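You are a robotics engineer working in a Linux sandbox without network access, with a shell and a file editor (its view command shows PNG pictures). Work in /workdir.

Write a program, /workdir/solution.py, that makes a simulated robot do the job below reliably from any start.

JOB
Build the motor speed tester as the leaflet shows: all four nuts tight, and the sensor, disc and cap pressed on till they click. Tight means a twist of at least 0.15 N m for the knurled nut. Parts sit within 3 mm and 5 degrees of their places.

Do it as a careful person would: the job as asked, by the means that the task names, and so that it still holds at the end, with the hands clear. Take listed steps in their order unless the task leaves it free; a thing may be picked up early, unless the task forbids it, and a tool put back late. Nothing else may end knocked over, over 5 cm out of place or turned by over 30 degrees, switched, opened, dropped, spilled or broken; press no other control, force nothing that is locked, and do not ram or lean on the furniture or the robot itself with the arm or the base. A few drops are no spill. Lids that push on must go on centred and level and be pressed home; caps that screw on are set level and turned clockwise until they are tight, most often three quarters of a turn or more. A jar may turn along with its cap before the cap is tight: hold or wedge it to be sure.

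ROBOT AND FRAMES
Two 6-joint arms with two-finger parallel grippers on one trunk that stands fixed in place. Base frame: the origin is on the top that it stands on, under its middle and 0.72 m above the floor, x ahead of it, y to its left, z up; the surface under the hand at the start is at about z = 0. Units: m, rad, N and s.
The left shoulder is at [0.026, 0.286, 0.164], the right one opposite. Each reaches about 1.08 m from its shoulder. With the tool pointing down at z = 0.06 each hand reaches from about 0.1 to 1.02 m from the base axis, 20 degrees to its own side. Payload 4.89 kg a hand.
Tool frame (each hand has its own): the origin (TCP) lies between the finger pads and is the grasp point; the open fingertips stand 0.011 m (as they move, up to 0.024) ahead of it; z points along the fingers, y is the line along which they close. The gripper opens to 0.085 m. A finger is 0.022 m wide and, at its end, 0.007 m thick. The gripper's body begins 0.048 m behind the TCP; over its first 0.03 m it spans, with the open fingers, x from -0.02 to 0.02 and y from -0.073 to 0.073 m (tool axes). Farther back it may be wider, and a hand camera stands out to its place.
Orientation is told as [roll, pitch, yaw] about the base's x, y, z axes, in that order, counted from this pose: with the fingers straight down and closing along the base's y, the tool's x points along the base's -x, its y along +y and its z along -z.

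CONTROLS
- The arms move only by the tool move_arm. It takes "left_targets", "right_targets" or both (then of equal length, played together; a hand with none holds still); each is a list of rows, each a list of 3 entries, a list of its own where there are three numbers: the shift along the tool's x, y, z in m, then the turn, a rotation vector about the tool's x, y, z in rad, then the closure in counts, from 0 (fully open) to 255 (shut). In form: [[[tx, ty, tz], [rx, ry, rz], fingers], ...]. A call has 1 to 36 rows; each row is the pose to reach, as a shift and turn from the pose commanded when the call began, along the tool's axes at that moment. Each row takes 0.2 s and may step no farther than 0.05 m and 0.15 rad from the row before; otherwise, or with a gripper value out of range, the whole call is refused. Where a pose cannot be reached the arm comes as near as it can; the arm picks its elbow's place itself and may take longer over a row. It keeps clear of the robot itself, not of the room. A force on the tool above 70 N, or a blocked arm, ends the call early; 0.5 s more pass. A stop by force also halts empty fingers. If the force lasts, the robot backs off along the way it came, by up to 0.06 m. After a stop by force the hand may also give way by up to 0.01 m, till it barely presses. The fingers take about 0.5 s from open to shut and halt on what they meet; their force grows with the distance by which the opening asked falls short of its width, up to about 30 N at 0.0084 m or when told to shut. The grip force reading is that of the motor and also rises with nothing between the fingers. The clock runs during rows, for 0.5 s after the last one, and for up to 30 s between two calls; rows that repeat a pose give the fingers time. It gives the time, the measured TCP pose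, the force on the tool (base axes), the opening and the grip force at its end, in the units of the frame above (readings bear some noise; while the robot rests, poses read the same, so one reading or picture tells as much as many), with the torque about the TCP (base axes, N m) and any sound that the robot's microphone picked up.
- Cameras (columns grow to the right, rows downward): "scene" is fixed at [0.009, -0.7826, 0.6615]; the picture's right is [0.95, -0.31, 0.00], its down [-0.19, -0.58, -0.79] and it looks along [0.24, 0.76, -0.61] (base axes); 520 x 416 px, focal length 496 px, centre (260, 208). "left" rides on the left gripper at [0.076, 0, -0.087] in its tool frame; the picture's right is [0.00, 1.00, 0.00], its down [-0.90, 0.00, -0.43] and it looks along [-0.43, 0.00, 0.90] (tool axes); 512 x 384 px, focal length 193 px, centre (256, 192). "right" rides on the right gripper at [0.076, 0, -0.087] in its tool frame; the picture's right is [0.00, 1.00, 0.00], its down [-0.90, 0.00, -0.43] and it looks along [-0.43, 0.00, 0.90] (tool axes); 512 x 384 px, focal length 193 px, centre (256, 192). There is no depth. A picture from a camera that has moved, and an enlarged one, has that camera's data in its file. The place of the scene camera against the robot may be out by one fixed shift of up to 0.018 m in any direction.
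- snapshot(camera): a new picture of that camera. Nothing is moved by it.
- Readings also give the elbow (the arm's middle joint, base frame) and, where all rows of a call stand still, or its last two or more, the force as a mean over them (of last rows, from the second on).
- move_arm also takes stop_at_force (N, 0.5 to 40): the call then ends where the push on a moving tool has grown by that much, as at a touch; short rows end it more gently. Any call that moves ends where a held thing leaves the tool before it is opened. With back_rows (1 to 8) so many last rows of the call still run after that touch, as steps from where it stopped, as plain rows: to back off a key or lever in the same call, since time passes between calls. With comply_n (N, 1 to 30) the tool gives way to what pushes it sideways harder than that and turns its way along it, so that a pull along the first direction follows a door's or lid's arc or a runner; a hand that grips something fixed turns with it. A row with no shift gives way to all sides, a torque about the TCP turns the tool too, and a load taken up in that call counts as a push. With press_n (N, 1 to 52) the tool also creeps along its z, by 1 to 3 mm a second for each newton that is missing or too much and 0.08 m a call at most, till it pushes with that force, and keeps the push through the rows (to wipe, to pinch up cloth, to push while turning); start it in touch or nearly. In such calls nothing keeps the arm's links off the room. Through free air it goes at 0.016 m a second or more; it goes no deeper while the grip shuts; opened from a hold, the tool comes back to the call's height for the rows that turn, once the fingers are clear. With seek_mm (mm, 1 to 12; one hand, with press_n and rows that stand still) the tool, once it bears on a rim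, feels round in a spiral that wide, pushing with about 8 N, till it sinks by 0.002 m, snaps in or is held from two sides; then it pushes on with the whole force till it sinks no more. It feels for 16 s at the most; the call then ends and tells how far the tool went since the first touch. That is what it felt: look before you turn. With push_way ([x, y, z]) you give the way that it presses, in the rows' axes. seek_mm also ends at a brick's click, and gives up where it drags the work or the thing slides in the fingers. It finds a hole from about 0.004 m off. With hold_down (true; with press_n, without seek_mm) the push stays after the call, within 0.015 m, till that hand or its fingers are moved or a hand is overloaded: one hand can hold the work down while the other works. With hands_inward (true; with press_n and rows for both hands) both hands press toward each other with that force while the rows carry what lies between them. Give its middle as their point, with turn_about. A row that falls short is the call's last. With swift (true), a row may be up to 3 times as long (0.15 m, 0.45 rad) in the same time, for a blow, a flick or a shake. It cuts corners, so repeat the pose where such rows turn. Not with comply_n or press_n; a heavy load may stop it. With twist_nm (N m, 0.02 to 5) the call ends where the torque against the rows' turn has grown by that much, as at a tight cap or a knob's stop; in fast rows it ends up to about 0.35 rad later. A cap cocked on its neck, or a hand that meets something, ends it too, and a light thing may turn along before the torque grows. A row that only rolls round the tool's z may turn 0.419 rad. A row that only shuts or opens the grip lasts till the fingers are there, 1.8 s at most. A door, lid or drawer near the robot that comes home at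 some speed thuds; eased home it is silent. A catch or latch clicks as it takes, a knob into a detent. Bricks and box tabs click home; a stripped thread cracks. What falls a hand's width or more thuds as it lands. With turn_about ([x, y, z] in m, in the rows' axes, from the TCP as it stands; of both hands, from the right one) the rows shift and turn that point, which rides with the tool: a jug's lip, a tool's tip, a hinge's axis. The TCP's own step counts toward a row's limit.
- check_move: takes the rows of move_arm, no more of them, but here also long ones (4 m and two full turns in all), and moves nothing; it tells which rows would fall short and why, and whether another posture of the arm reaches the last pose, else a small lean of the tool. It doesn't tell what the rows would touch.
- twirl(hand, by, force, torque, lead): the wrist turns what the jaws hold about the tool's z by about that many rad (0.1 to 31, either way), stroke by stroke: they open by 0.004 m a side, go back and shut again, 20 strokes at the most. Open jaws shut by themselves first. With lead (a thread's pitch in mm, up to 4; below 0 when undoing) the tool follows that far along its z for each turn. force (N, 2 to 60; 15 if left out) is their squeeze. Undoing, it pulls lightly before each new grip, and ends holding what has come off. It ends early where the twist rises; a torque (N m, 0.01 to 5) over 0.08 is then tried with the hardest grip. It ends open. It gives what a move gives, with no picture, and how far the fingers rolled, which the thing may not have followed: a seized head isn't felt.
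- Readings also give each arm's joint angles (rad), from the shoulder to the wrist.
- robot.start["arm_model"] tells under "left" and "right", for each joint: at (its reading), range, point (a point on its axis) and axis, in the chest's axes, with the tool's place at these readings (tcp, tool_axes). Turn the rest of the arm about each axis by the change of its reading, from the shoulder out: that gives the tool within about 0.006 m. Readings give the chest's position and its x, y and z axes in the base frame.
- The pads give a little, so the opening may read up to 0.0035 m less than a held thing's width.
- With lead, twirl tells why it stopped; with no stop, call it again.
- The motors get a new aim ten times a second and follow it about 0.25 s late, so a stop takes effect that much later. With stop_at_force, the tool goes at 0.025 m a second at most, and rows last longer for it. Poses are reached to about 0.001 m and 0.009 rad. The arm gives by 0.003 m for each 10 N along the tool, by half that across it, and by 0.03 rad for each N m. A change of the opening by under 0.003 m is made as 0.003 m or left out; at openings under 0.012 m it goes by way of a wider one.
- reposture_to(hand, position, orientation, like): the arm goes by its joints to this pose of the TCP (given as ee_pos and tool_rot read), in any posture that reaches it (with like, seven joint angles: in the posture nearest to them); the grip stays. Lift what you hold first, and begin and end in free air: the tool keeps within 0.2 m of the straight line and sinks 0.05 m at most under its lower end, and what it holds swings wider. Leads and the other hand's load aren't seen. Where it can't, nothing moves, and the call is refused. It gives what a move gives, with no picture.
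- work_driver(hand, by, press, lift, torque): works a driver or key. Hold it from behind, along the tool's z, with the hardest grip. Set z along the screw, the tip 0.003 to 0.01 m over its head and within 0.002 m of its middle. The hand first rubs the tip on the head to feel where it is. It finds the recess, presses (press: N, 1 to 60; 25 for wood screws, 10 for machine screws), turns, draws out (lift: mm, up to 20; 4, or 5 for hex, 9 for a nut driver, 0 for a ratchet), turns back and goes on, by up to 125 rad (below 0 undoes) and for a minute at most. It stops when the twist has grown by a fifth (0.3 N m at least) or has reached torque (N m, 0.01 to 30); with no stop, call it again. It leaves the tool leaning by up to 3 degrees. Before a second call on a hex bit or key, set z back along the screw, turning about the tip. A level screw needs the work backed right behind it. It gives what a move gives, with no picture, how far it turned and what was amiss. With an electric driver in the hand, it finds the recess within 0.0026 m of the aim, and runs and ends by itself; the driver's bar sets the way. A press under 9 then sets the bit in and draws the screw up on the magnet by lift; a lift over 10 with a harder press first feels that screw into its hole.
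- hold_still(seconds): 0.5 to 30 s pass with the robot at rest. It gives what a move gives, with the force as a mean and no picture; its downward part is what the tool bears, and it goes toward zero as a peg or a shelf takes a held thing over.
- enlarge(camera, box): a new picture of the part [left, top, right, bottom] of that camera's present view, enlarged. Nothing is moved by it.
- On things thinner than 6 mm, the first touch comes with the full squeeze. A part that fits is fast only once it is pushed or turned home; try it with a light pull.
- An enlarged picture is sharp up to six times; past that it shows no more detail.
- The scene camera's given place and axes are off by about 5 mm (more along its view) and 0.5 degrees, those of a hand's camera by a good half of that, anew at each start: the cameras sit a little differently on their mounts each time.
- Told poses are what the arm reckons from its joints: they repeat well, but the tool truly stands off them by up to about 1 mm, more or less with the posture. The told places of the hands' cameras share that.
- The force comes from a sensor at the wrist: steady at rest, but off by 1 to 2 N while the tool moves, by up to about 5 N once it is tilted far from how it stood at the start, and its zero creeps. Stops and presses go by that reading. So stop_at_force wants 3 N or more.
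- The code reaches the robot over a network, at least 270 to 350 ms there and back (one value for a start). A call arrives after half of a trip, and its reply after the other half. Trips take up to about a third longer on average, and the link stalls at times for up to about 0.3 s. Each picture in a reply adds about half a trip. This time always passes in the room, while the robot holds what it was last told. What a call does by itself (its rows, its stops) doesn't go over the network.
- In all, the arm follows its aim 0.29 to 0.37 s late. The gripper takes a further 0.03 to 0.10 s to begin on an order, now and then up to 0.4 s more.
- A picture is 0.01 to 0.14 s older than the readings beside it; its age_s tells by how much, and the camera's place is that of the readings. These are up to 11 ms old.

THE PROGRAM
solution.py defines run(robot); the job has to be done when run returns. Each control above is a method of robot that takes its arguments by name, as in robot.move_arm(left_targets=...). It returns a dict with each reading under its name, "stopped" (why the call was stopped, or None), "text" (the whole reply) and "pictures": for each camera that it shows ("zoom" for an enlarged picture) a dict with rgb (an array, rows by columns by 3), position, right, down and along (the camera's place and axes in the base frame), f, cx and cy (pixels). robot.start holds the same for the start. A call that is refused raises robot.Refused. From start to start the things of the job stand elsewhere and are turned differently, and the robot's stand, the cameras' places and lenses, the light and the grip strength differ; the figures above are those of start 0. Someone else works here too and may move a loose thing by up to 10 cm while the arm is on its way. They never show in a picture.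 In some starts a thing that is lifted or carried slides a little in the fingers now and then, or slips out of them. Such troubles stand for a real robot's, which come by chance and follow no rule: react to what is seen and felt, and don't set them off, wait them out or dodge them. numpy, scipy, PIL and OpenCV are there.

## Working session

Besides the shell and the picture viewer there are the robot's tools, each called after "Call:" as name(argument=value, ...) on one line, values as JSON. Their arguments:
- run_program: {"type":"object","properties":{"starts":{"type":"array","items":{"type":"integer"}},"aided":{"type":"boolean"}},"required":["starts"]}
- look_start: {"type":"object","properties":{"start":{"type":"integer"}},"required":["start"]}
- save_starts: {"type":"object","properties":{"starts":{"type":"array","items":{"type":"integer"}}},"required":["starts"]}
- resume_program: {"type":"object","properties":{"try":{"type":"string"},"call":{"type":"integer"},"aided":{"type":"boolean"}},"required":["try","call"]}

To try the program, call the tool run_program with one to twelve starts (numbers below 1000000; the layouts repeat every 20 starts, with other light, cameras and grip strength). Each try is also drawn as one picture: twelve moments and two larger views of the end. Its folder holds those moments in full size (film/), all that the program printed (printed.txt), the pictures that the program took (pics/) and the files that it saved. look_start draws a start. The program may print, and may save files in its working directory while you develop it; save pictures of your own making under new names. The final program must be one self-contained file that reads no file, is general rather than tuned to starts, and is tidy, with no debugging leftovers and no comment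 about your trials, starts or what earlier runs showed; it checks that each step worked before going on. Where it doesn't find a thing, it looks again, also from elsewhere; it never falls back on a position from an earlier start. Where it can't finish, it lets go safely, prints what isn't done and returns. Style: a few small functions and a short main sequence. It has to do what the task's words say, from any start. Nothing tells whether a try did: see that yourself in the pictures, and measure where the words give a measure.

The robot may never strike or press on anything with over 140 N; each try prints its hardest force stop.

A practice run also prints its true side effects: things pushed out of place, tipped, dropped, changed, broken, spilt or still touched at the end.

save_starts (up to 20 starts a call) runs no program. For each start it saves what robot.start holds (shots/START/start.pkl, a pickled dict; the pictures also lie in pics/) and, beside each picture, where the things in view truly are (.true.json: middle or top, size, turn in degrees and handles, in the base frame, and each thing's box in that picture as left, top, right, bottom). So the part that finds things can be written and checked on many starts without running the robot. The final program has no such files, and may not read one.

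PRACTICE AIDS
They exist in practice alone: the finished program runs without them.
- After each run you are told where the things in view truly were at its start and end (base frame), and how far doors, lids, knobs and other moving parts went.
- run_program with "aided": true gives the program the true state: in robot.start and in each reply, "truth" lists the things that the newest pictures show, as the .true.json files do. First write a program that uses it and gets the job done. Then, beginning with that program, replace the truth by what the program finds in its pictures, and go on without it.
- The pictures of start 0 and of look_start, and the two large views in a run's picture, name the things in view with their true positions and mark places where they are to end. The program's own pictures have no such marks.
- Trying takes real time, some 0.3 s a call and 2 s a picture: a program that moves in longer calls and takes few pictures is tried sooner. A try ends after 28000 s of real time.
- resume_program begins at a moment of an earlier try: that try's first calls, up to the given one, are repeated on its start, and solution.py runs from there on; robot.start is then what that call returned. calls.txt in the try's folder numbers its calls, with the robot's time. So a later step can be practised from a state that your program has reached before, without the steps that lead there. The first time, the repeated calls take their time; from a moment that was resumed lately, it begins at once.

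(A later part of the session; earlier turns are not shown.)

Call:
run_program(starts=[290,291,292,293,294,295,296,297,298,299])

```text
start 290: the program ran to its end; ended at 2529 s after 895 calls; force stops 0; side effects: none; picture: runs/040_start290/film.png
truly, at the start (base frame, m): steel base middle [0.316, 0.502, 0.06], turned 51.0 degrees; square post middle [0.352, 0.698, 0.053], turned -100.0 degrees; square post middle [0.395, 0.69, 0.053], turned -100.0 degrees; square post middle [0.344, 0.655, 0.053], turned -100.0 degrees; square post middle [0.387, 0.647, 0.053], turned -100.0 degrees; top plate middle [0.471, 0.444, 0.02], turned -91.0 degrees; test motor middle [0.234, 0.337, 0.059], turned 102.0 degrees; speed sensor middle [0.33, 0.205, 0.01], turned 88.0 degrees; striped disc middle [0.436, 0.257, 0.009], turned -15.0 degrees; knurled nut middle [0.22, 0.709, 0.007], turned -135.0 degrees; knurled nut middle [0.493, 0.673, 0.007], turned -6.0 degrees; knurled nut middle [0.227, 0.817, 0.007], turned 132.0 degrees; knurled nut middle [0.17, 0.515, 0.007], turned 180.0 degrees; speed tester leaflet middle [0.63, 0.537, 0.133], turned -93.0 degrees; relay middle [0.367, 0.084, 0.013], turned -90.0 degrees; fuse middle [0.455, 0.092, 0.016], turned -90.0 degrees
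truly, at the end (base frame, m): steel base middle [0.359, 0.481, 0.06], turned 83.0 degrees; square post middle [0.344, 0.563, 0.059], turned -98.0 degrees; square post middle [0.395, 0.558, 0.059], turned -97.0 degrees; square post middle [0.325, 0.405, 0.059], turned 172.0 degrees; square post middle [0.374, 0.398, 0.059], turned 173.0 degrees; top plate middle [0.36, 0.481, 0.111], turned -97.0 degrees; test motor middle [0.36, 0.481, 0.102], turned -97.0 degrees; speed sensor middle [0.365, 0.519, 0.115], turned -97.0 degrees; striped disc middle [0.36, 0.481, 0.138], turned -97.0 degrees; shaft cap middle [0.259, 0.066, 0.015], turned 33.0 degrees; knurled nut middle [0.325, 0.405, 0.119], turned 132.0 degrees; knurled nut middle [0.394, 0.557, 0.119], turned 8.0 degrees; knurled nut middle [0.344, 0.563, 0.119], turned 69.0 degrees; knurled nut middle [0.374, 0.399, 0.119], turned -151.0 degrees; motor driver middle [0.367, 0.138, 0.012], turned -85.0 degrees; relay middle [0.419, 0.138, 0.013], turned -90.0 degrees
While at the cap: the part slipped out of the fingers.
While at the cap: the cap is no longer there.
While at the cap: the cap is no longer there.
While at the cap: no cap is to be seen within reach.
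While at the cap: the fingers did not close on the cap.
While at the cap: the cap is no longer there.
While at the cap: the fingers did not close on the cap.
Not fitted: cap

start 291: the program ran to its end; ended at 1286 s after 333 calls; force stops 0; side effects: none; picture: runs/040_start291/film.png
truly, at the start (base frame, m): steel base middle [0.19, -0.117, 0.06], turned -2.0 degrees; square post middle [0.413, 0.107, 0.053], turned -90.0 degrees; square post middle [0.457, 0.107, 0.053], turned -90.0 degrees; square post middle [0.413, 0.063, 0.053], turned -90.0 degrees; square post middle [0.457, 0.063, 0.053], turned -90.0 degrees; top plate middle [0.411, -0.071, 0.015], turned 81.0 degrees; test motor middle [0.477, -0.27, 0.059], turned 11.0 degrees; speed sensor middle [0.367, -0.287, 0.01], turned 68.0 degrees; striped disc middle [0.266, -0.27, 0.009], turned -10.0 degrees; shaft cap middle [0.564, -0.368, 0.01], turned -116.0 degrees; knurled nut middle [0.175, 0.206, 0.007], turned -109.0 degrees; knurled nut middle [0.292, -0.014, 0.007], turned -35.0 degrees; knurled nut middle [0.312, 0.177, 0.007], turned -31.0 degrees; knurled nut middle [0.225, 0.014, 0.007], turned 149.0 degrees; fuse middle [0.491, -0.508, 0.016], turned -90.0 degrees; control board leaflet middle [0.626, -0.69, 0.133], turned -90.0 degrees
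truly, at the end (base frame, m): steel base middle [0.189, -0.118, 0.06], turned -2.0 degrees; square post middle [0.268, -0.147, 0.059], turned -2.0 degrees; square post middle [0.108, -0.14, 0.059], turned -94.0 degrees; square post middle [0.27, -0.096, 0.059], turned -92.0 degrees; square post middle [0.111, -0.09, 0.059], turned -93.0 degrees; top plate middle [0.19, -0.118, 0.111], turned -2.0 degrees; test motor middle [0.189, -0.118, 0.102], turned -2.0 degrees; speed sensor middle [0.151, -0.117, 0.115], turned -2.0 degrees; striped disc middle [0.189, -0.118, 0.138], turned -2.0 degrees; shaft cap middle [0.189, -0.118, 0.157], turned 2.0 degrees; knurled nut middle [0.108, -0.14, 0.119], turned -153.0 degrees; knurled nut middle [0.27, -0.096, 0.119], turned -141.0 degrees; knurled nut middle [0.11, -0.09, 0.119], turned -27.0 degrees; knurled nut middle [0.268, -0.146, 0.119], turned 123.0 degrees; plate rest middle [0.445, -0.059, 0.006], turned -70.0 degrees; peg board middle [0.435, 0.085, 0.013], turned -90.0 degrees
The tester is built.

start 292: the program ran to its end; ended at 1438 s after 406 calls; force stops 0; side effects: none; picture: runs/040_start292/film.png
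truly, at the start (base frame, m): steel base middle [0.365, 0.519, 0.06], turned -85.0 degrees; square post middle [0.398, 0.733, 0.053], turned -64.0 degrees; square post middle [0.438, 0.753, 0.053], turned -64.0 degrees; square post middle [0.418, 0.694, 0.053], turned -64.0 degrees; square post middle [0.457, 0.713, 0.053], turned -64.0 degrees; top plate middle [0.468, 0.485, 0.02], turned -90.0 degrees; test motor middle [0.236, 0.357, 0.059], turned 161.0 degrees; speed sensor middle [0.326, 0.333, 0.01], turned 128.0 degrees; striped disc middle [0.075, 0.293, 0.009], turned 87.0 degrees; shaft cap middle [0.389, 0.297, 0.01], turned 149.0 degrees; knurled nut middle [0.25, 0.56, 0.007], turned -100.0 degrees; knurled nut middle [0.226, 0.459, 0.007], turned 27.0 degrees; knurled nut middle [0.312, 0.688, 0.007], turned 119.0 degrees; knurled nut middle [0.197, 0.592, 0.007], turned -129.0 degrees; control board leaflet middle [0.626, -0.09, 0.133], turned -90.0 degrees; fuse middle [0.491, 0.092, 0.016], turned -90.0 degrees
truly, at the end (base frame, m): steel base middle [0.364, 0.518, 0.06], turned -85.0 degrees; square post middle [0.346, 0.436, 0.059], turned -85.0 degrees; square post middle [0.332, 0.596, 0.059], turned -175.0 degrees; square post middle [0.396, 0.441, 0.059], turned -175.0 degrees; square post middle [0.382, 0.6, 0.059], turned -175.0 degrees; top plate middle [0.364, 0.518, 0.111], turned -85.0 degrees; test motor middle [0.364, 0.519, 0.102], turned -85.0 degrees; speed sensor middle [0.361, 0.557, 0.115], turned -85.0 degrees; striped disc middle [0.364, 0.519, 0.138], turned -85.0 degrees; shaft cap middle [0.364, 0.519, 0.157], turned -176.0 degrees; knurled nut middle [0.381, 0.6, 0.119], turned -176.0 degrees; knurled nut middle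 [0.396, 0.441, 0.119], turned -23.0 degrees; knurled nut middle [0.331, 0.596, 0.119], turned 101.0 degrees; knurled nut middle [0.346, 0.436, 0.119], turned -132.0 degrees; plate rest middle [0.468, 0.485, 0.006], turned -90.0 degrees; speed tester leaflet middle [0.633, 0.493, 0.133], turned -92.0 degrees
The tester is built.

start 293: the program ran to its end; ended at 1476 s after 415 calls; force stops 0; side effects: none; picture: runs/040_start293/film.png
truly, at the start (base frame, m): steel base middle [0.328, -0.114, 0.06], turned -108.0 degrees; square post middle [0.428, 0.092, 0.053], turned -82.0 degrees; square post middle [0.471, 0.099, 0.053], turned -82.0 degrees; square post middle [0.434, 0.049, 0.053], turned -82.0 degrees; square post middle [0.478, 0.055, 0.053], turned -82.0 degrees; top plate middle [0.458, -0.113, 0.02], turned -94.0 degrees; test motor middle [0.478, -0.255, 0.059], turned -2.0 degrees; speed sensor middle [0.538, -0.374, 0.01], turned -138.0 degrees; striped disc middle [0.337, -0.336, 0.009], turned 129.0 degrees; shaft cap middle [0.457, -0.394, 0.01], turned -158.0 degrees; knurled nut middle [0.398, 0.177, 0.007], turned 7.0 degrees; knurled nut middle [0.301, 0.061, 0.007], turned -118.0 degrees; knurled nut middle [0.291, 0.115, 0.007], turned 25.0 degrees; knurled nut middle [0.341, 0.176, 0.007], turned 11.0 degrees; speed tester leaflet middle [0.626, -0.1, 0.133], turned -90.0 degrees; peg board middle [0.453, 0.074, 0.013], turned -82.0 degrees
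truly, at the end (base frame, m): steel base middle [0.326, -0.113, 0.06], turned -111.0 degrees; square post middle [0.275, -0.179, 0.059], turned -111.0 degrees; square post middle [0.332, -0.029, 0.059], turned 159.0 degrees; square post middle [0.322, -0.197, 0.059], turned 159.0 degrees; square post middle [0.379, -0.048, 0.059], turned 159.0 degrees; top plate middle [0.327, -0.114, 0.111], turned -111.0 degrees; test motor middle [0.327, -0.113, 0.102], turned -111.0 degrees; speed sensor middle [0.34, -0.077, 0.115], turned -110.0 degrees; striped disc middle [0.327, -0.113, 0.138], turned -111.0 degrees; shaft cap middle [0.327, -0.113, 0.157], turned -59.0 degrees; knurled nut middle [0.378, -0.048, 0.119], turned 7.0 degrees; knurled nut middle [0.321, -0.197, 0.119], turned -41.0 degrees; knurled nut middle [0.274, -0.179, 0.119], turned -29.0 degrees; knurled nut middle [0.332, -0.03, 0.119], turned -37.0 degrees; plate rest middle [0.457, -0.113, 0.006], turned -94.0 degrees; speed tester leaflet middle [0.626, -0.1, 0.133], turned -90.0 degrees
While at the nut: the part slipped out of the fingers.
The tester is built.

start 294: the program ran to its end; ended at 1388 s after 368 calls; force stops 0; side effects: none; picture: runs/040_start294/film.png
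truly, at the start (base frame, m): steel base middle [0.353, 0.487, 0.06], turned 87.0 degrees; square post middle [0.394, 0.741, 0.053], turned -109.0 degrees; square post middle [0.435, 0.727, 0.053], turned -109.0 degrees; square post middle [0.379, 0.7, 0.053], turned -109.0 degrees; square post middle [0.421, 0.685, 0.053], turned -109.0 degrees; top plate middle [0.465, 0.516, 0.02], turned -87.0 degrees; test motor middle [0.31, 0.202, 0.059], turned 175.0 degrees; speed sensor middle [0.13, 0.311, 0.01], turned -84.0 degrees; striped disc middle [0.284, 0.302, 0.009], turned -98.0 degrees; shaft cap middle [0.377, 0.237, 0.01], turned -87.0 degrees; knurled nut middle [0.243, 0.487, 0.007], turned 48.0 degrees; knurled nut middle [0.327, 0.732, 0.007], turned 62.0 degrees; knurled nut middle [0.568, 0.807, 0.007], turned 62.0 degrees; knurled nut middle [0.211, 0.555, 0.007], turned 33.0 degrees; fuse middle [0.491, 0.092, 0.016], turned -90.0 degrees; fuse middle [0.455, 0.092, 0.016], turned -90.0 degrees
truly, at the end (base frame, m): steel base middle [0.352, 0.486, 0.06], turned 87.0 degrees; square post middle [0.331, 0.567, 0.059], turned 177.0 degrees; square post middle [0.381, 0.565, 0.059], turned -93.0 degrees; square post middle [0.322, 0.408, 0.059], turned 177.0 degrees; square post middle [0.373, 0.405, 0.059], turned 177.0 degrees; top plate middle [0.352, 0.487, 0.111], turned -93.0 degrees; speed sensor middle [0.354, 0.526, 0.115], turned 87.0 degrees; striped disc middle [0.352, 0.487, 0.138], turned -93.0 degrees; shaft cap middle [0.352, 0.487, 0.157], turned -45.0 degrees; knurled nut middle [0.323, 0.408, 0.119], turned 49.0 degrees; knurled nut middle [0.381, 0.565, 0.119], turned 94.0 degrees; knurled nut middle [0.331, 0.567, 0.119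], turned 30.0 degrees; knurled nut middle [0.373, 0.405, 0.119], turned 7.0 degrees; plate rest middle [0.465, 0.516, 0.006], turned -87.0 degrees; speed tester leaflet middle [0.622, 0.488, 0.133], turned -91.0 degrees; peg board middle [0.407, 0.713, 0.013], turned -109.0 degrees
The tester is built.

start 295: the program ran to its end; ended at 1378 s after 359 calls; force stops 0; side effects: none; picture: runs/040_start295/film.png
truly, at the start (base frame, m): steel base middle [0.338, -0.129, 0.06], turned -67.0 degrees; square post middle [0.363, 0.068, 0.053], turned -95.0 degrees; square post middle [0.406, 0.064, 0.053], turned -95.0 degrees; square post middle [0.359, 0.024, 0.053], turned -95.0 degrees; square post middle [0.403, 0.02, 0.053], turned -95.0 degrees; top plate middle [0.475, -0.114, 0.02], turned -91.0 degrees; test motor middle [0.136, -0.203, 0.059], turned 158.0 degrees; speed sensor middle [0.439, -0.368, 0.01], turned -64.0 degrees; striped disc middle [0.3, -0.313, 0.009], turned -105.0 degrees; shaft cap middle [0.198, -0.435, 0.01], turned -68.0 degrees; knurled nut middle [0.357, 0.187, 0.007], turned 177.0 degrees; knurled nut middle [0.177, -0.086, 0.007], turned 92.0 degrees; knurled nut middle [0.206, 0.101, 0.007], turned 120.0 degrees; knurled nut middle [0.229, -0.086, 0.007], turned 101.0 degrees; speed tester leaflet middle [0.634, -0.072, 0.133], turned -91.0 degrees; fuse middle [0.455, -0.508, 0.016], turned -90.0 degrees
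truly, at the end (base frame, m): steel base middle [0.335, -0.131, 0.06], turned -68.0 degrees; square post middle [0.282, -0.067, 0.059], turned -68.0 degrees; square post middle [0.328, -0.047, 0.059], turned -67.0 degrees; square post middle [0.343, -0.214, 0.059], turned -158.0 degrees; square post middle [0.389, -0.195, 0.059], turned -158.0 degrees; top plate middle [0.336, -0.131, 0.111], turned -68.0 degrees; speed sensor middle [0.321, -0.095, 0.115], turned 113.0 degrees; striped disc middle [0.336, -0.131, 0.138], turned -68.0 degrees; shaft cap middle [0.336, -0.131, 0.157], turned 45.0 degrees; knurled nut middle [0.343, -0.214, 0.119], turned 144.0 degrees; knurled nut middle [0.282, -0.067, 0.119], turned 59.0 degrees; knurled nut middle [0.389, -0.195, 0.119], turned 59.0 degrees; knurled nut middle [0.328, -0.048, 0.119], turned 156.0 degrees; plate rest middle [0.475, -0.114, 0.006], turned -91.0 degrees; speed tester leaflet middle [0.634, -0.072, 0.133], turned -91.0 degrees; peg board middle [0.383, 0.044, 0.013], turned -95.0 degrees
The tester is built.

start 296: the program ran to its end; ended at 1867 s after 587 calls; force stops 0; side effects: none; picture: runs/040_start296/film.png
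truly, at the start (base frame, m): steel base middle [0.228, -0.086, 0.06], turned 72.0 degrees; square post middle [0.303, 0.117, 0.053], turned -102.0 degrees; square post middle [0.346, 0.107, 0.053], turned -102.0 degrees; square post middle [0.294, 0.074, 0.053], turned -102.0 degrees; square post middle [0.337, 0.064, 0.053], turned -102.0 degrees; top plate middle [0.365, -0.1, 0.02], turned -86.0 degrees; test motor middle [0.374, -0.403, 0.059], turned 120.0 degrees; speed sensor middle [0.529, -0.33, 0.01], turned -68.0 degrees; striped disc middle [0.274, -0.286, 0.009], turned -167.0 degrees; shaft cap middle [0.157, -0.243, 0.01], turned -32.0 degrees; knurled nut middle [0.334, 0.196, 0.007], turned 72.0 degrees; knurled nut middle [0.085, -0.103, 0.007], turned 72.0 degrees; knurled nut middle [0.144, 0.076, 0.007], turned -140.0 degrees; speed tester leaflet middle [0.534, -0.067, 0.133], turned -90.0 degrees; control board leaflet middle [0.526, -0.69, 0.133], turned -90.0 degrees; plate rest middle [0.365, -0.1, 0.006], turned -86.0 degrees
truly, at the end (base frame, m): steel base middle [0.226, -0.087, 0.06], turned 72.0 degrees; square post middle [0.226, -0.003, 0.059], turned 163.0 degrees; square post middle [0.275, -0.018, 0.059], turned -108.0 degrees; square post middle [0.178, -0.156, 0.059], turned 73.0 degrees; square post middle [0.226, -0.171, 0.059], turned 162.0 degrees; top plate middle [0.227, -0.087, 0.111], turned -108.0 degrees; test motor middle [0.227, -0.086, 0.102], turned -108.0 degrees; speed sensor middle [0.238, -0.049, 0.115], turned 72.0 degrees; striped disc middle [0.227, -0.086, 0.138], turned -108.0 degrees; shaft cap middle [0.227, -0.086, 0.157], turned -64.0 degrees; knurled nut middle [0.274, -0.018, 0.119],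 turned 86.0 degrees; knurled nut middle [0.227, -0.003, 0.119], turned -15.0 degrees; knurled nut middle [0.226, -0.171, 0.119], turned -10.0 degrees; knurled nut middle [0.178, -0.156, 0.119], turned -126.0 degrees; plate rest middle [0.366, -0.1, 0.006], turned -86.0 degrees; peg board middle [0.322, 0.09, 0.013], turned -102.0 degrees
While at the post: the part slipped out of the fingers.
While at the nut: the part slipped out of the fingers.
While at the nut: the nut is no longer there.
The tester is built.

start 297: the program ran to its end; ended at 1281 s after 340 calls; force stops 0; side effects: none; picture: runs/040_start297/film.png
truly, at the start (base frame, m): steel base middle [0.313, -0.152, 0.06], turned 174.0 degrees; square post middle [0.389, 0.042, 0.053], turned -82.0 degrees; square post middle [0.432, 0.049, 0.053], turned -82.0 degrees; square post middle [0.395, -0.001, 0.053], turned -82.0 degrees; square post middle [0.439, 0.005, 0.053], turned -82.0 degrees; top plate middle [0.188, 0.037, 0.008], turned -87.0 degrees; test motor middle [0.406, -0.284, 0.059], turned 95.0 degrees; speed sensor middle [0.412, -0.36, 0.01], turned 132.0 degrees; striped disc middle [0.246, -0.342, 0.009], turned 142.0 degrees; shaft cap middle [0.477, -0.337, 0.01], turned -167.0 degrees; knurled nut middle [0.216, 0.144, 0.007], turned -176.0 degrees; knurled nut middle [0.156, -0.123, 0.007], turned -9.0 degrees; knurled nut middle [0.188, 0.03, 0.007], turned -106.0 degrees; knurled nut middle [0.318, -0.052, 0.007], turned 27.0 degrees; speed tester leaflet middle [0.622, -0.135, 0.133], turned -88.0 degrees; peg board middle [0.414, 0.024, 0.013], turned -82.0 degrees
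truly, at the end (base frame, m): steel base middle [0.312, -0.154, 0.06], turned 174.0 degrees; square post middle [0.39, -0.187, 0.059], turned -6.0 degrees; square post middle [0.231, -0.169, 0.059], turned -96.0 degrees; square post middle [0.395, -0.137, 0.059], turned -7.0 degrees; square post middle [0.236, -0.12, 0.059], turned -96.0 degrees; top plate middle [0.312, -0.154, 0.111], turned 174.0 degrees; test motor middle [0.312, -0.154, 0.102], turned 174.0 degrees; speed sensor middle [0.351, -0.158, 0.115], turned 174.0 degrees; striped disc middle [0.312, -0.154, 0.138], turned 174.0 degrees; shaft cap middle [0.312, -0.154, 0.157], turned -143.0 degrees; knurled nut middle [0.23, -0.17, 0.119], turned 101.0 degrees; knurled nut middle [0.236, -0.12, 0.119], turned 0.0 degrees; knurled nut middle [0.395, -0.138, 0.119], turned 162.0 degrees; knurled nut middle [0.389, -0.187, 0.119], turned 78.0 degrees; plate rest middle [0.47, -0.1, 0.006], turned -90.0 degrees; speed tester leaflet middle [0.622, -0.135, 0.133], turned -88.0 degrees
The tester is built.

start 298: the program ran to its end; ended at 1536 s after 469 calls; force stops 0; side effects: none; picture: runs/040_start298/film.png
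truly, at the start (base frame, m): steel base middle [0.351, -0.091, 0.06], turned -95.0 degrees; square post middle [0.366, 0.105, 0.053], turned -82.0 degrees; square post middle [0.41, 0.111, 0.053], turned -82.0 degrees; square post middle [0.372, 0.062, 0.053], turned -82.0 degrees; square post middle [0.416, 0.068, 0.053], turned -82.0 degrees; top plate middle [0.467, -0.145, 0.02], turned -95.0 degrees; test motor middle [0.372, -0.268, 0.059], turned 171.0 degrees; speed sensor middle [0.51, -0.36, 0.01], turned 157.0 degrees; striped disc middle [0.186, -0.302, 0.009], turned 49.0 degrees; shaft cap middle [0.447, -0.313, 0.01], turned 26.0 degrees; knurled nut middle [0.229, 0.123, 0.007], turned -123.0 degrees; knurled nut middle [0.265, 0.07, 0.007], turned 156.0 degrees; knurled nut middle [0.248, -0.193, 0.007], turned 134.0 degrees; knurled nut middle [0.249, -0.107, 0.007], turned 73.0 degrees; speed tester leaflet middle [0.625, -0.078, 0.133], turned -90.0 degrees; relay middle [0.419, -0.462, 0.013], turned -90.0 degrees
truly, at the end (base frame, m): steel base middle [0.348, -0.092, 0.06], turned -95.0 degrees; square post middle [0.38, -0.015, 0.059], turned -95.0 degrees; square post middle [0.33, -0.011, 0.059], turned 176.0 degrees; square post middle [0.367, -0.174, 0.059], turned -95.0 degrees; square post middle [0.317, -0.169, 0.059], turned 175.0 degrees; top plate middle [0.348, -0.092, 0.111], turned -95.0 degrees; test motor middle [0.348, -0.092, 0.102], turned -95.0 degrees; speed sensor middle [0.352, -0.053, 0.115], turned -94.0 degrees; striped disc middle [0.348, -0.092, 0.138], turned -95.0 degrees; shaft cap middle [0.348, -0.092, 0.157], turned 52.0 degrees; knurled nut middle [0.33, -0.01, 0.119], turned -154.0 degrees; knurled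 nut middle [0.317, -0.17, 0.119], turned 67.0 degrees; knurled nut middle [0.367, -0.174, 0.119], turned 75.0 degrees; knurled nut middle [0.38, -0.014, 0.119], turned 87.0 degrees; speed tester leaflet middle [0.625, -0.078, 0.133], turned -90.0 degrees; plate rest middle [0.467, -0.145, 0.006], turned -95.0 degrees
While at the post: the part slipped out of the fingers.
While at the disc: something is in the fingers' way.
While at the disc: something is in the fingers' way.
The tester is built.

start 299: the program ran to its end; ended at 1356 s after 366 calls; force stops 0; side effects: none; picture: runs/040_start299/film.png
truly, at the start (base frame, m): steel base middle [0.341, 0.613, 0.06], turned -100.0 degrees; square post middle [0.368, 0.86, 0.053], turned -120.0 degrees; square post middle [0.406, 0.838, 0.053], turned -120.0 degrees; square post middle [0.346, 0.821, 0.053], turned -120.0 degrees; square post middle [0.384, 0.8, 0.053], turned -120.0 degrees; top plate middle [0.469, 0.609, 0.02], turned -90.0 degrees; test motor middle [0.23, 0.389, 0.059], turned -152.0 degrees; speed sensor middle [0.321, 0.424, 0.01], turned -177.0 degrees; striped disc middle [0.406, 0.411, 0.009], turned 166.0 degrees; shaft cap middle [0.365, 0.313, 0.01], turned -84.0 degrees; knurled nut middle [0.275, 0.749, 0.007], turned 166.0 degrees; knurled nut middle [0.232, 0.803, 0.007], turned -16.0 degrees; knurled nut middle [0.235, 0.651, 0.007], turned -18.0 degrees; knurled nut middle [0.191, 0.507, 0.007], turned 109.0 degrees; plate rest middle [0.469, 0.609, 0.006], turned -90.0 degrees; speed tester leaflet middle [0.637, 0.624, 0.133], turned -91.0 degrees
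truly, at the end (base frame, m): steel base middle [0.344, 0.61, 0.06], turned -103.0 degrees; square post middle [0.337, 0.693, 0.059], turned 77.0 degrees; square post middle [0.386, 0.683, 0.059], turned 77.0 degrees; square post middle [0.302, 0.537, 0.059], turned 167.0 degrees; square post middle [0.351, 0.526, 0.059], turned 77.0 degrees; top plate middle [0.344, 0.61, 0.111], turned -103.0 degrees; test motor middle [0.344, 0.61, 0.102], turned -103.0 degrees; speed sensor middle [0.353, 0.648, 0.115], turned -103.0 degrees; striped disc middle [0.344, 0.61, 0.138], turned -102.0 degrees; shaft cap middle [0.344, 0.61, 0.157], turned -96.0 degrees; knurled nut middle [0.337, 0.694, 0.119], turned 111.0 degrees; knurled nut middle [0.302, 0.538, 0.119], turned -85.0 degrees; knurled nut middle [0.386, 0.683, 0.119], turned 5.0 degrees; knurled nut middle [0.351, 0.527, 0.119], turned 161.0 degrees; plate rest middle [0.469, 0.609, 0.006], turned -90.0 degrees; peg board middle [0.376, 0.83, 0.013], turned -120.0 degrees
The tester is built.
```

```bash
cd /workdir; cat t90.py; cat t91.py; ls runs/040_start290 runs/040_start290/film; ls runs/040_start290/pics | tail -5; cat runs/040_start290/printed.txt | cut -c1-200 | head -20
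```

```text
import sys,json,glob,os,numpy as np
r,a,b=sys.argv[1],int(sys.argv[2]),int(sys.argv[3])
L=[l.split() for l in open(f'runs/{r}/calls.txt')]
print(' '.join(f'{l[0]}:{l[3][:2]}@{float(l[1]):.0f}' for l in L if l[0].isdigit() and a<=int(l[0])<=b))
from lib import *
import json
def rpic(r,n):
    f=glob.glob(f'/workdir/runs/{r}/pics/{n}*.json')[0]; j=json.load(open(f)); j['rgb']=cv2.imread(f[:-4]+'png')[...,::-1].copy(); return j
def ground(p,u,v,z=0):
    d=np.array(p['along'])+np.array(p['right'])*(u-p['cx'])/p['f']+np.array(p['down'])*(v-p['cy'])/p['f']
    return np.array(p['position'])+d*(z-p['position'][2])/d[2]
def ortho(p,xs,ys,c=.002):
    X,Y=np.meshgrid(np.arange(xs[1],xs[0],-c),np.arange(ys[1],ys[0],-c),indexing='ij')
    v=View(p,np.zeros(6)); im=np.uint8(lookup(np.float32(p['rgb']),v.pixels(np.dstack([X,Y,0*X]))))[...,::-1].copy()
    for x in np.arange(-.3,.8,.1):
        r=int((xs[1]-x)/c); cv2.line(im,(0,r),(12,r),(0,0,255)); cv2.putText(im,'%.1f'%x,(14,r+4),0,.4,(0,0,255))
    for y in np.arange(-1.2,1.3,.1):
        k=int((ys[1]-y)/c); cv2.line(im,(k,0),(k,8),(0,0,255)); cv2.putText(im,'%.1f'%y,(k-10,20),0,.35,(0,0,255))
    return im
if __name__=='__main__':
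    p=rpic('036_start277','202_zoom'); s=p['rgb'].shape[1]/512; print(p['rgb'].shape, ground(p,431*s,143*s,.008), ground(p,412*s,100*s,0.0),ground(p,500*s,0*s,0.0))
    ims=[ortho(rpic(r,'000_scene'),(-.3,.8),y) for r,y in (('036_start277',(-.9,.6)),('036_start274',(-.2,1.3)),('036_start276',(-.9,.6)),('036_start279',(-.2,1.3)))]
    tile(ims,2)
runs/040_start290:
calls.txt
film
film.png
pics
printed.txt
solution.py

runs/040_start290/film:
00_0s.png
01_60s.png
02_121s.png
03_173s.png
04_281s.png
05_449s.png
06_850s.png
07_1210s.png
08_1493s.png
09_1747s.png
10_2157s.png
11_2529s.png
948_zoom.png
950_zoom.json
950_zoom.png
953_zoom.json
953_zoom.png
While at the cap: the part slipped out of the fingers.
While at the cap: the cap is no longer there.
While at the cap: the cap is no longer there.
While at the cap: no cap is to be seen within reach.
While at the cap: the fingers did not close on the cap.
While at the cap: the cap is no longer there.
While at the cap: the fingers did not close on the cap.
Not fitted: cap
```

View /workdir/runs/040_start290/film.png

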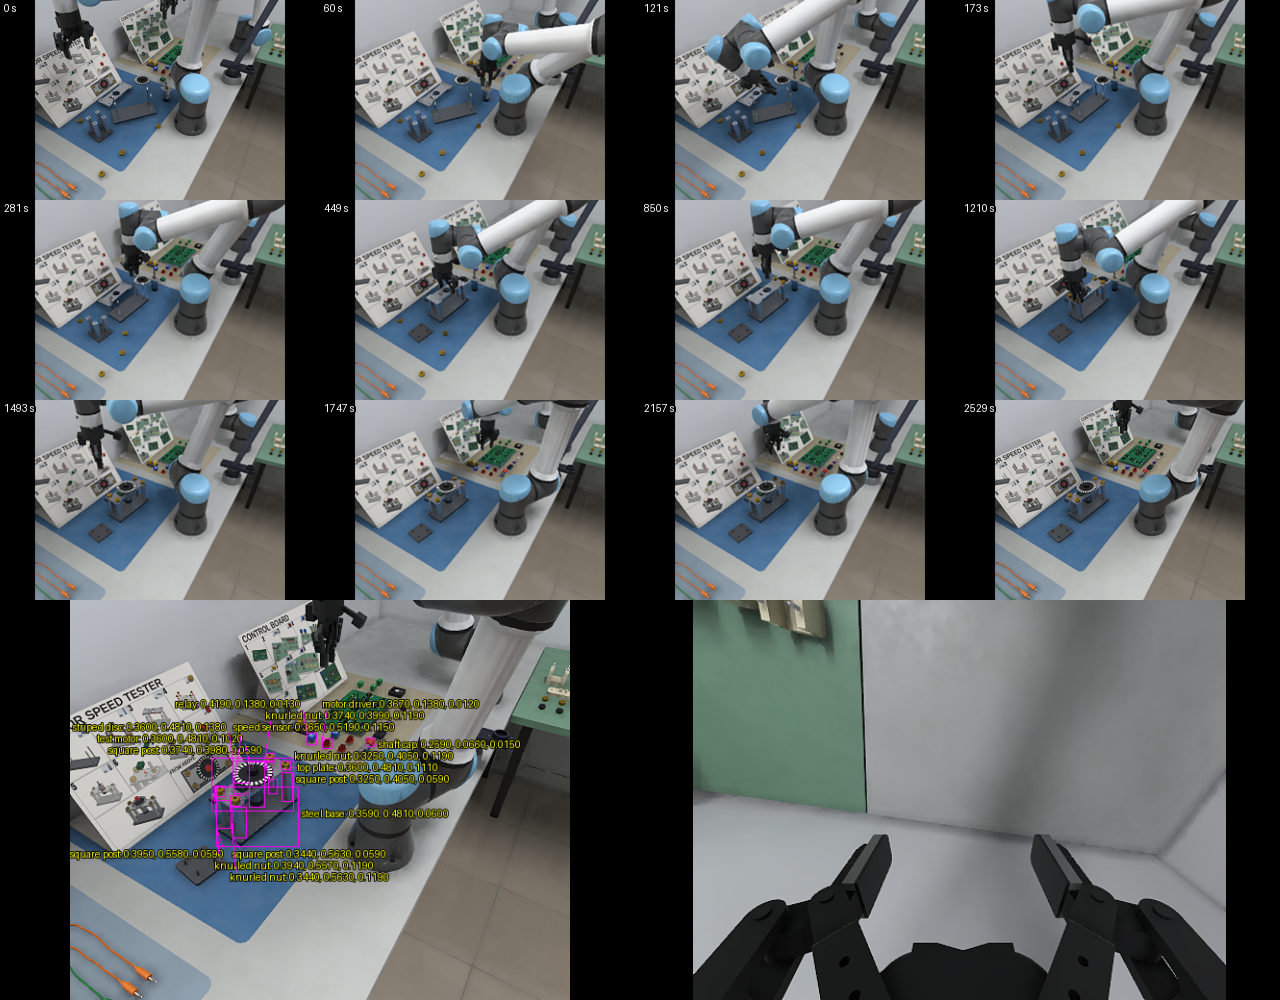

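```bash
cd /workdir && python3 t90.py 040_start290 380 895 | fold -w 200; ls runs/040_start290/pics | grep png | sed 's/.png//' | tr '\n' ' ' | tail -c 2500
```

```text
380:en@1397 381:mo@1398 382:mo@1401 383:mo@1403 384:mo@1405 385:mo@1407 386:mo@1410 387:mo@1412 388:mo@1414 389:mo@1418 390:mo@1421 391:sn@1421 392:mo@1424 393:sn@1425 394:mo@1429 395:sn@1429 396:mo@1
432 397:sn@1433 398:mo@1437 399:sn@1438 400:mo@1441 401:sn@1442 402:mo@1447 403:en@1448 404:mo@1450 405:en@1451 406:mo@1456 407:en@1456 408:mo@1462 409:en@1463 410:mo@1466 411:en@1466 412:mo@1469 413:
en@1469 414:mo@1472 415:en@1472 416:mo@1475 417:en@1475 418:mo@1480 419:en@1481 420:mo@1487 421:en@1487 422:mo@1490 423:en@1490 424:mo@1493 425:en@1493 426:mo@1496 427:en@1496 428:mo@1501 429:en@1502 
430:mo@1507 431:en@1507 432:mo@1511 433:en@1512 434:mo@1513 435:en@1514 436:mo@1517 437:en@1518 438:mo@1520 439:en@1520 440:mo@1525 441:en@1526 442:mo@1528 443:en@1528 444:mo@1534 445:en@1534 446:mo@1
536 447:en@1536 448:mo@1540 449:en@1540 450:mo@1542 451:en@1542 452:mo@1548 453:en@1548 454:mo@1551 455:en@1551 456:mo@1556 457:en@1557 458:mo@1559 459:en@1559 460:mo@1562 461:en@1563 462:mo@1565 463:
en@1565 464:mo@1571 465:en@1572 466:mo@1574 467:en@1574 468:mo@1584 469:mo@1586 470:en@1586 471:mo@1588 472:mo@1594 473:mo@1602 474:sn@1602 475:mo@1605 476:sn@1606 477:mo@1609 478:sn@1610 479:mo@1613 
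480:sn@1614 481:mo@1618 482:sn@1618 483:mo@1622 484:sn@1622 485:mo@1628 486:en@1628 487:mo@1631 488:en@1631 489:mo@1636 490:en@1636 491:mo@1644 492:en@1644 493:mo@1648 494:en@1648 495:mo@1650 496:en@1
650 497:mo@1656 498:en@1657 499:mo@1659 500:en@1660 501:mo@1666 502:en@1667 503:mo@1670 504:en@1671 505:mo@1674 506:en@1674 507:mo@1676 508:en@1676 509:mo@1679 510:en@1679 511:mo@1682 512:en@1682 513:
mo@1684 514:en@1685 515:mo@1688 516:en@1688 517:mo@1691 518:en@1691 519:mo@1696 520:en@1697 521:mo@1702 522:en@1702 523:mo@1706 524:en@1707 525:mo@1711 526:en@1712 527:mo@1717 528:en@1717 529:mo@1720 
530:en@1721 531:mo@1723 532:en@1723 533:mo@1729 534:en@1729 535:mo@1731 536:en@1732 537:mo@1737 538:en@1738 539:mo@1742 540:en@1743 541:mo@1747 542:en@1748 543:mo@1751 544:en@1751 545:mo@1753 546:en@1
754 547:mo@1759 548:en@1760 549:mo@1762 550:en@1762 551:mo@1768 552:en@1768 553:mo@1772 554:en@1773 555:mo@1778 556:en@1778 557:mo@1781 558:en@1782 559:mo@1784 560:en@1784 561:mo@1790 562:en@1790 563:
mo@1792 564:en@1793 565:mo@1798 566:en@1798 567:mo@1803 568:en@1803 569:mo@1807 570:en@1808 571:mo@1811 572:en@1811 573:mo@1813 574:en@1814 575:mo@1820 576:en@1820 577:mo@1822 578:en@1823 579:mo@1832 
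580:mo@1834 581:en@1835 582:mo@1837 583:mo@1842 584:mo@1850 585:sn@1850 586:mo@1854 587:sn@1854 588:mo@1858 589:sn@1858 590:mo@1862 591:sn@1862 592:mo@1866 593:sn@1867 594:mo@1870 595:sn@1871 596:mo@1
876 597:en@1876 598:mo@1880 599:en@1880 600:mo@1885 601:en@1885 602:mo@1891 603:en@1892 604:mo@1894 605:en@1894 606:mo@1898 607:en@1898 608:mo@1900 609:en@1900 610:mo@1906 611:en@1906 612:mo@1912 613:
en@1912 614:mo@1915 615:en@1915 616:mo@1918 617:en@1918 618:mo@1920 619:en@1921 620:mo@1924 621:en@1924 622:mo@1929 623:en@1929 624:mo@1934 625:en@1935 626:mo@1939 627:en@1939 628:mo@1944 629:en@1945 
630:mo@1949 631:en@1950 632:mo@1953 633:en@1953 634:mo@1955 635:en@1956 636:mo@1961 637:en@1962 638:mo@1964 639:en@1964 640:mo@1970 641:en@1971 642:mo@1973 643:en@1973 644:mo@1979 645:en@1979 646:mo@1
981 647:en@1982 648:mo@1985 649:en@1985 650:mo@1987 651:en@1988 652:mo@1993 653:en@1994 654:mo@1996 655:en@1996 656:mo@2001 657:en@2002 658:mo@2006 659:en@2007 660:mo@2012 661:en@2012 662:mo@2015 663:
en@2016 664:mo@2018 665:en@2018 666:mo@2024 667:en@2024 668:mo@2027 669:en@2027 670:mo@2032 671:en@2033 672:mo@2037 673:en@2038 674:mo@2042 675:en@2042 676:mo@2045 677:en@2045 678:mo@2048 679:en@2048 
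680:mo@2054 681:en@2054 682:mo@2056 683:en@2057 684:mo@2064 685:sn@2064 686:mo@2068 687:sn@2068 688:mo@2072 689:sn@2072 690:mo@2076 691:sn@2076 692:mo@2080 693:sn@2081 694:mo@2084 695:sn@2084 696:mo@2
088 697:mo@2094 698:mo@2098 699:sn@2098 700:mo@2102 701:sn@2102 702:mo@2106 703:sn@2106 704:mo@2110 705:sn@2110 706:mo@2115 707:sn@2115 708:mo@2118 709:sn@2119 710:mo@2124 711:en@2125 712:mo@2128 713:
en@2128 714:mo@2133 715:en@2133 716:mo@2138 717:en@2139 718:mo@2141 719:en@2141 720:mo@2144 721:en@2144 722:mo@2147 723:en@2147 724:mo@2149 725:en@2150 726:mo@2153 727:en@2154 728:mo@2157 729:en@2157 
730:mo@2160 731:en@2161 732:mo@2164 733:en@2164 734:mo@2167 735:en@2167 736:mo@2176 737:en@2176 738:mo@2179 739:en@2179 740:mo@2184 741:en@2185 742:mo@2190 743:en@2190 744:mo@2194 745:en@2195 746:mo@2
196 747:en@2197 748:mo@2200 749:en@2200 750:mo@2202 751:en@2203 752:mo@2208 753:en@2209 754:mo@2211 755:en@2211 756:mo@2217 757:en@2217 758:mo@2220 759:en@2220 760:mo@2227 761:mo@2229 762:en@2230 763:
mo@2231 764:mo@2234 765:mo@2236 766:mo@2237 767:mo@2243 768:mo@2248 769:sn@2249 770:mo@2252 771:sn@2252 772:mo@2256 773:sn@2256 774:mo@2260 775:sn@2260 776:mo@2265 777:sn@2265 778:mo@2269 779:sn@2269 
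780:mo@2275 781:en@2275 782:mo@2278 783:en@2279 784:mo@2284 785:en@2284 786:mo@2291 787:en@2292 788:mo@2295 789:en@2295 790:mo@2298 791:en@2298 792:mo@2305 793:en@2305 794:mo@2310 795:en@2310 796:mo@2
314 797:en@2315 798:mo@2317 799:en@2317 800:mo@2320 801:en@2320 802:mo@2322 803:en@2323 804:mo@2326 805:en@2326 806:mo@2329 807:en@2329 808:mo@2332 809:en@2332 810:mo@2337 811:en@2337 812:mo@2342 813:
en@2343 814:mo@2347 815:en@2348 816:mo@2349 817:en@2350 818:mo@2353 819:en@2354 820:mo@2356 821:en@2356 822:mo@2362 823:en@2362 824:mo@2364 825:en@2365 826:mo@2375 827:mo@2376 828:en@2377 829:mo@2379 
830:mo@2385 831:mo@2392 832:sn@2392 833:mo@2396 834:sn@2396 835:mo@2400 836:sn@2401 837:mo@2404 838:sn@2404 839:mo@2409 840:sn@2409 841:mo@2413 842:sn@2413 843:mo@2419 844:en@2420 845:mo@2422 846:en@2
423 847:mo@2428 848:en@2428 849:mo@2433 850:en@2434 851:mo@2437 852:en@2437 853:mo@2440 854:en@2440 855:mo@2442 856:en@2443 857:mo@2448 858:en@2448 859:mo@2454 860:en@2455 861:mo@2457 862:en@2458 863:
mo@2460 864:en@2460 865:mo@2463 866:en@2463 867:mo@2466 868:en@2466 869:mo@2471 870:en@2472 871:mo@2476 872:en@2477 873:mo@2481 874:en@2481 875:mo@2486 876:en@2486 877:mo@2491 878:en@2492 879:mo@2495 
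880:en@2495 881:mo@2497 882:en@2498 883:mo@2503 884:en@2504 885:mo@2506 886:en@2506 887:mo@2513 888:mo@2514 889:en@2515 890:mo@2517 891:mo@2519 892:mo@2521 893:mo@2523 894:mo@2526 895:mo@2529
0_zoom 303_zoom 310_zoom 311_zoom 324_zoom 325_zoom 327_zoom 329_zoom 331_zoom 334_zoom 337_zoom 344_zoom 345_zoom 358_zoom 359_zoom 361_zoom 364_zoom 372_zoom 373_zoom 379_zoom 380_zoom 382_zoom 385_zoom 393_zoom 394_zoom 401_zoom 402_zoom 404_zoom 407_zoom 410_zoom 417_zoom 418_zoom 422_zoom 427_zoom 428_zoom 430_zoom 433_zoom 445_left 447_left 449_left 451_left 453_left 455_left 457_zoom 459_zoom 461_zoom 463_zoom 465_zoom 467_zoom 469_zoom 471_zoom 473_zoom 475_zoom 477_zoom 479_zoom 482_zoom 484_zoom 486_zoom 488_zoom 490_zoom 492_zoom 494_zoom 496_zoom 498_zoom 500_zoom 502_zoom 504_zoom 506_zoom 508_zoom 510_zoom 512_zoom 514_zoom 516_zoom 518_zoom 520_zoom 523_zoom 526_zoom 530_left 532_left 534_left 536_left 538_left 540_left 542_zoom 544_zoom 546_zoom 548_zoom 550_zoom 552_zoom 554_zoom 557_zoom 559_zoom 561_zoom 563_zoom 565_zoom 567_zoom 569_zoom 571_zoom 573_zoom 575_zoom 577_zoom 579_zoom 581_zoom 583_zoom 585_zoom 587_zoom 589_zoom 591_zoom 593_zoom 595_zoom 597_zoom 600_zoom 602_zoom 604_zoom 606_zoom 608_zoom 610_zoom 612_zoom 614_zoom 616_zoom 618_zoom 620_zoom 622_zoom 624_zoom 626_zoom 628_zoom 630_zoom 632_zoom 634_zoom 636_zoom 639_zoom 644_left 646_left 648_left 650_left 652_left 654_left 656_zoom 658_zoom 660_zoom 662_zoom 664_zoom 666_zoom 668_zoom 670_zoom 672_zoom 674_zoom 676_zoom 678_zoom 680_zoom 682_zoom 684_zoom 686_zoom 689_zoom 691_zoom 693_zoom 695_zoom 697_zoom 699_zoom 701_zoom 703_zoom 705_zoom 707_zoom 709_zoom 711_zoom 713_zoom 715_zoom 717_zoom 719_zoom 721_zoom 723_zoom 725_zoom 727_zoom 729_zoom 731_zoom 733_zoom 735_zoom 737_zoom 740_zoom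 742_zoom 744_zoom 746_left 748_left 750_left 752_left 754_left 756_left 760_left 762_left 764_left 766_left 768_left 770_left 772_zoom 774_zoom 776_zoom 778_zoom 780_zoom 782_zoom 784_zoom 786_zoom 788_zoom 791_zoom 793_zoom 795_zoom 797_zoom 799_zoom 801_zoom 803_zoom 805_zoom 807_zoom 809_zoom 811_zoom 813_zoom 815_zoom 817_zoom 819_zoom 821_zoom 824_zoom 831_left 833_left 835_left 837_left 839_left 841_left 844_zoom 846_zoom 848_zoom 850_zoom 852_zoom 854_zoom 856_zoom 858_zoom 860_zoom 862_zoom 864_zoom 866_zoom 868_zoom 870_zoom 872_zoom 874_zoom 876_zoom 878_zoom 880_zoom 882_zoom 884_zoom 886_zoom 888_zoom 891_zoom 895_left 898_left 900_left 902_left 904_left 906_left 908_zoom 910_zoom 912_zoom 914_zoom 916_zoom 918_zoom 920_zoom 922_zoom 924_zoom 926_zoom 928_zoom 930_zoom 932_zoom 934_zoom 936_zoom 938_zoom 940_zoom 942_zoom 944_zoom 946_zoom 948_zoom 950_zoom 953_zoom 
```

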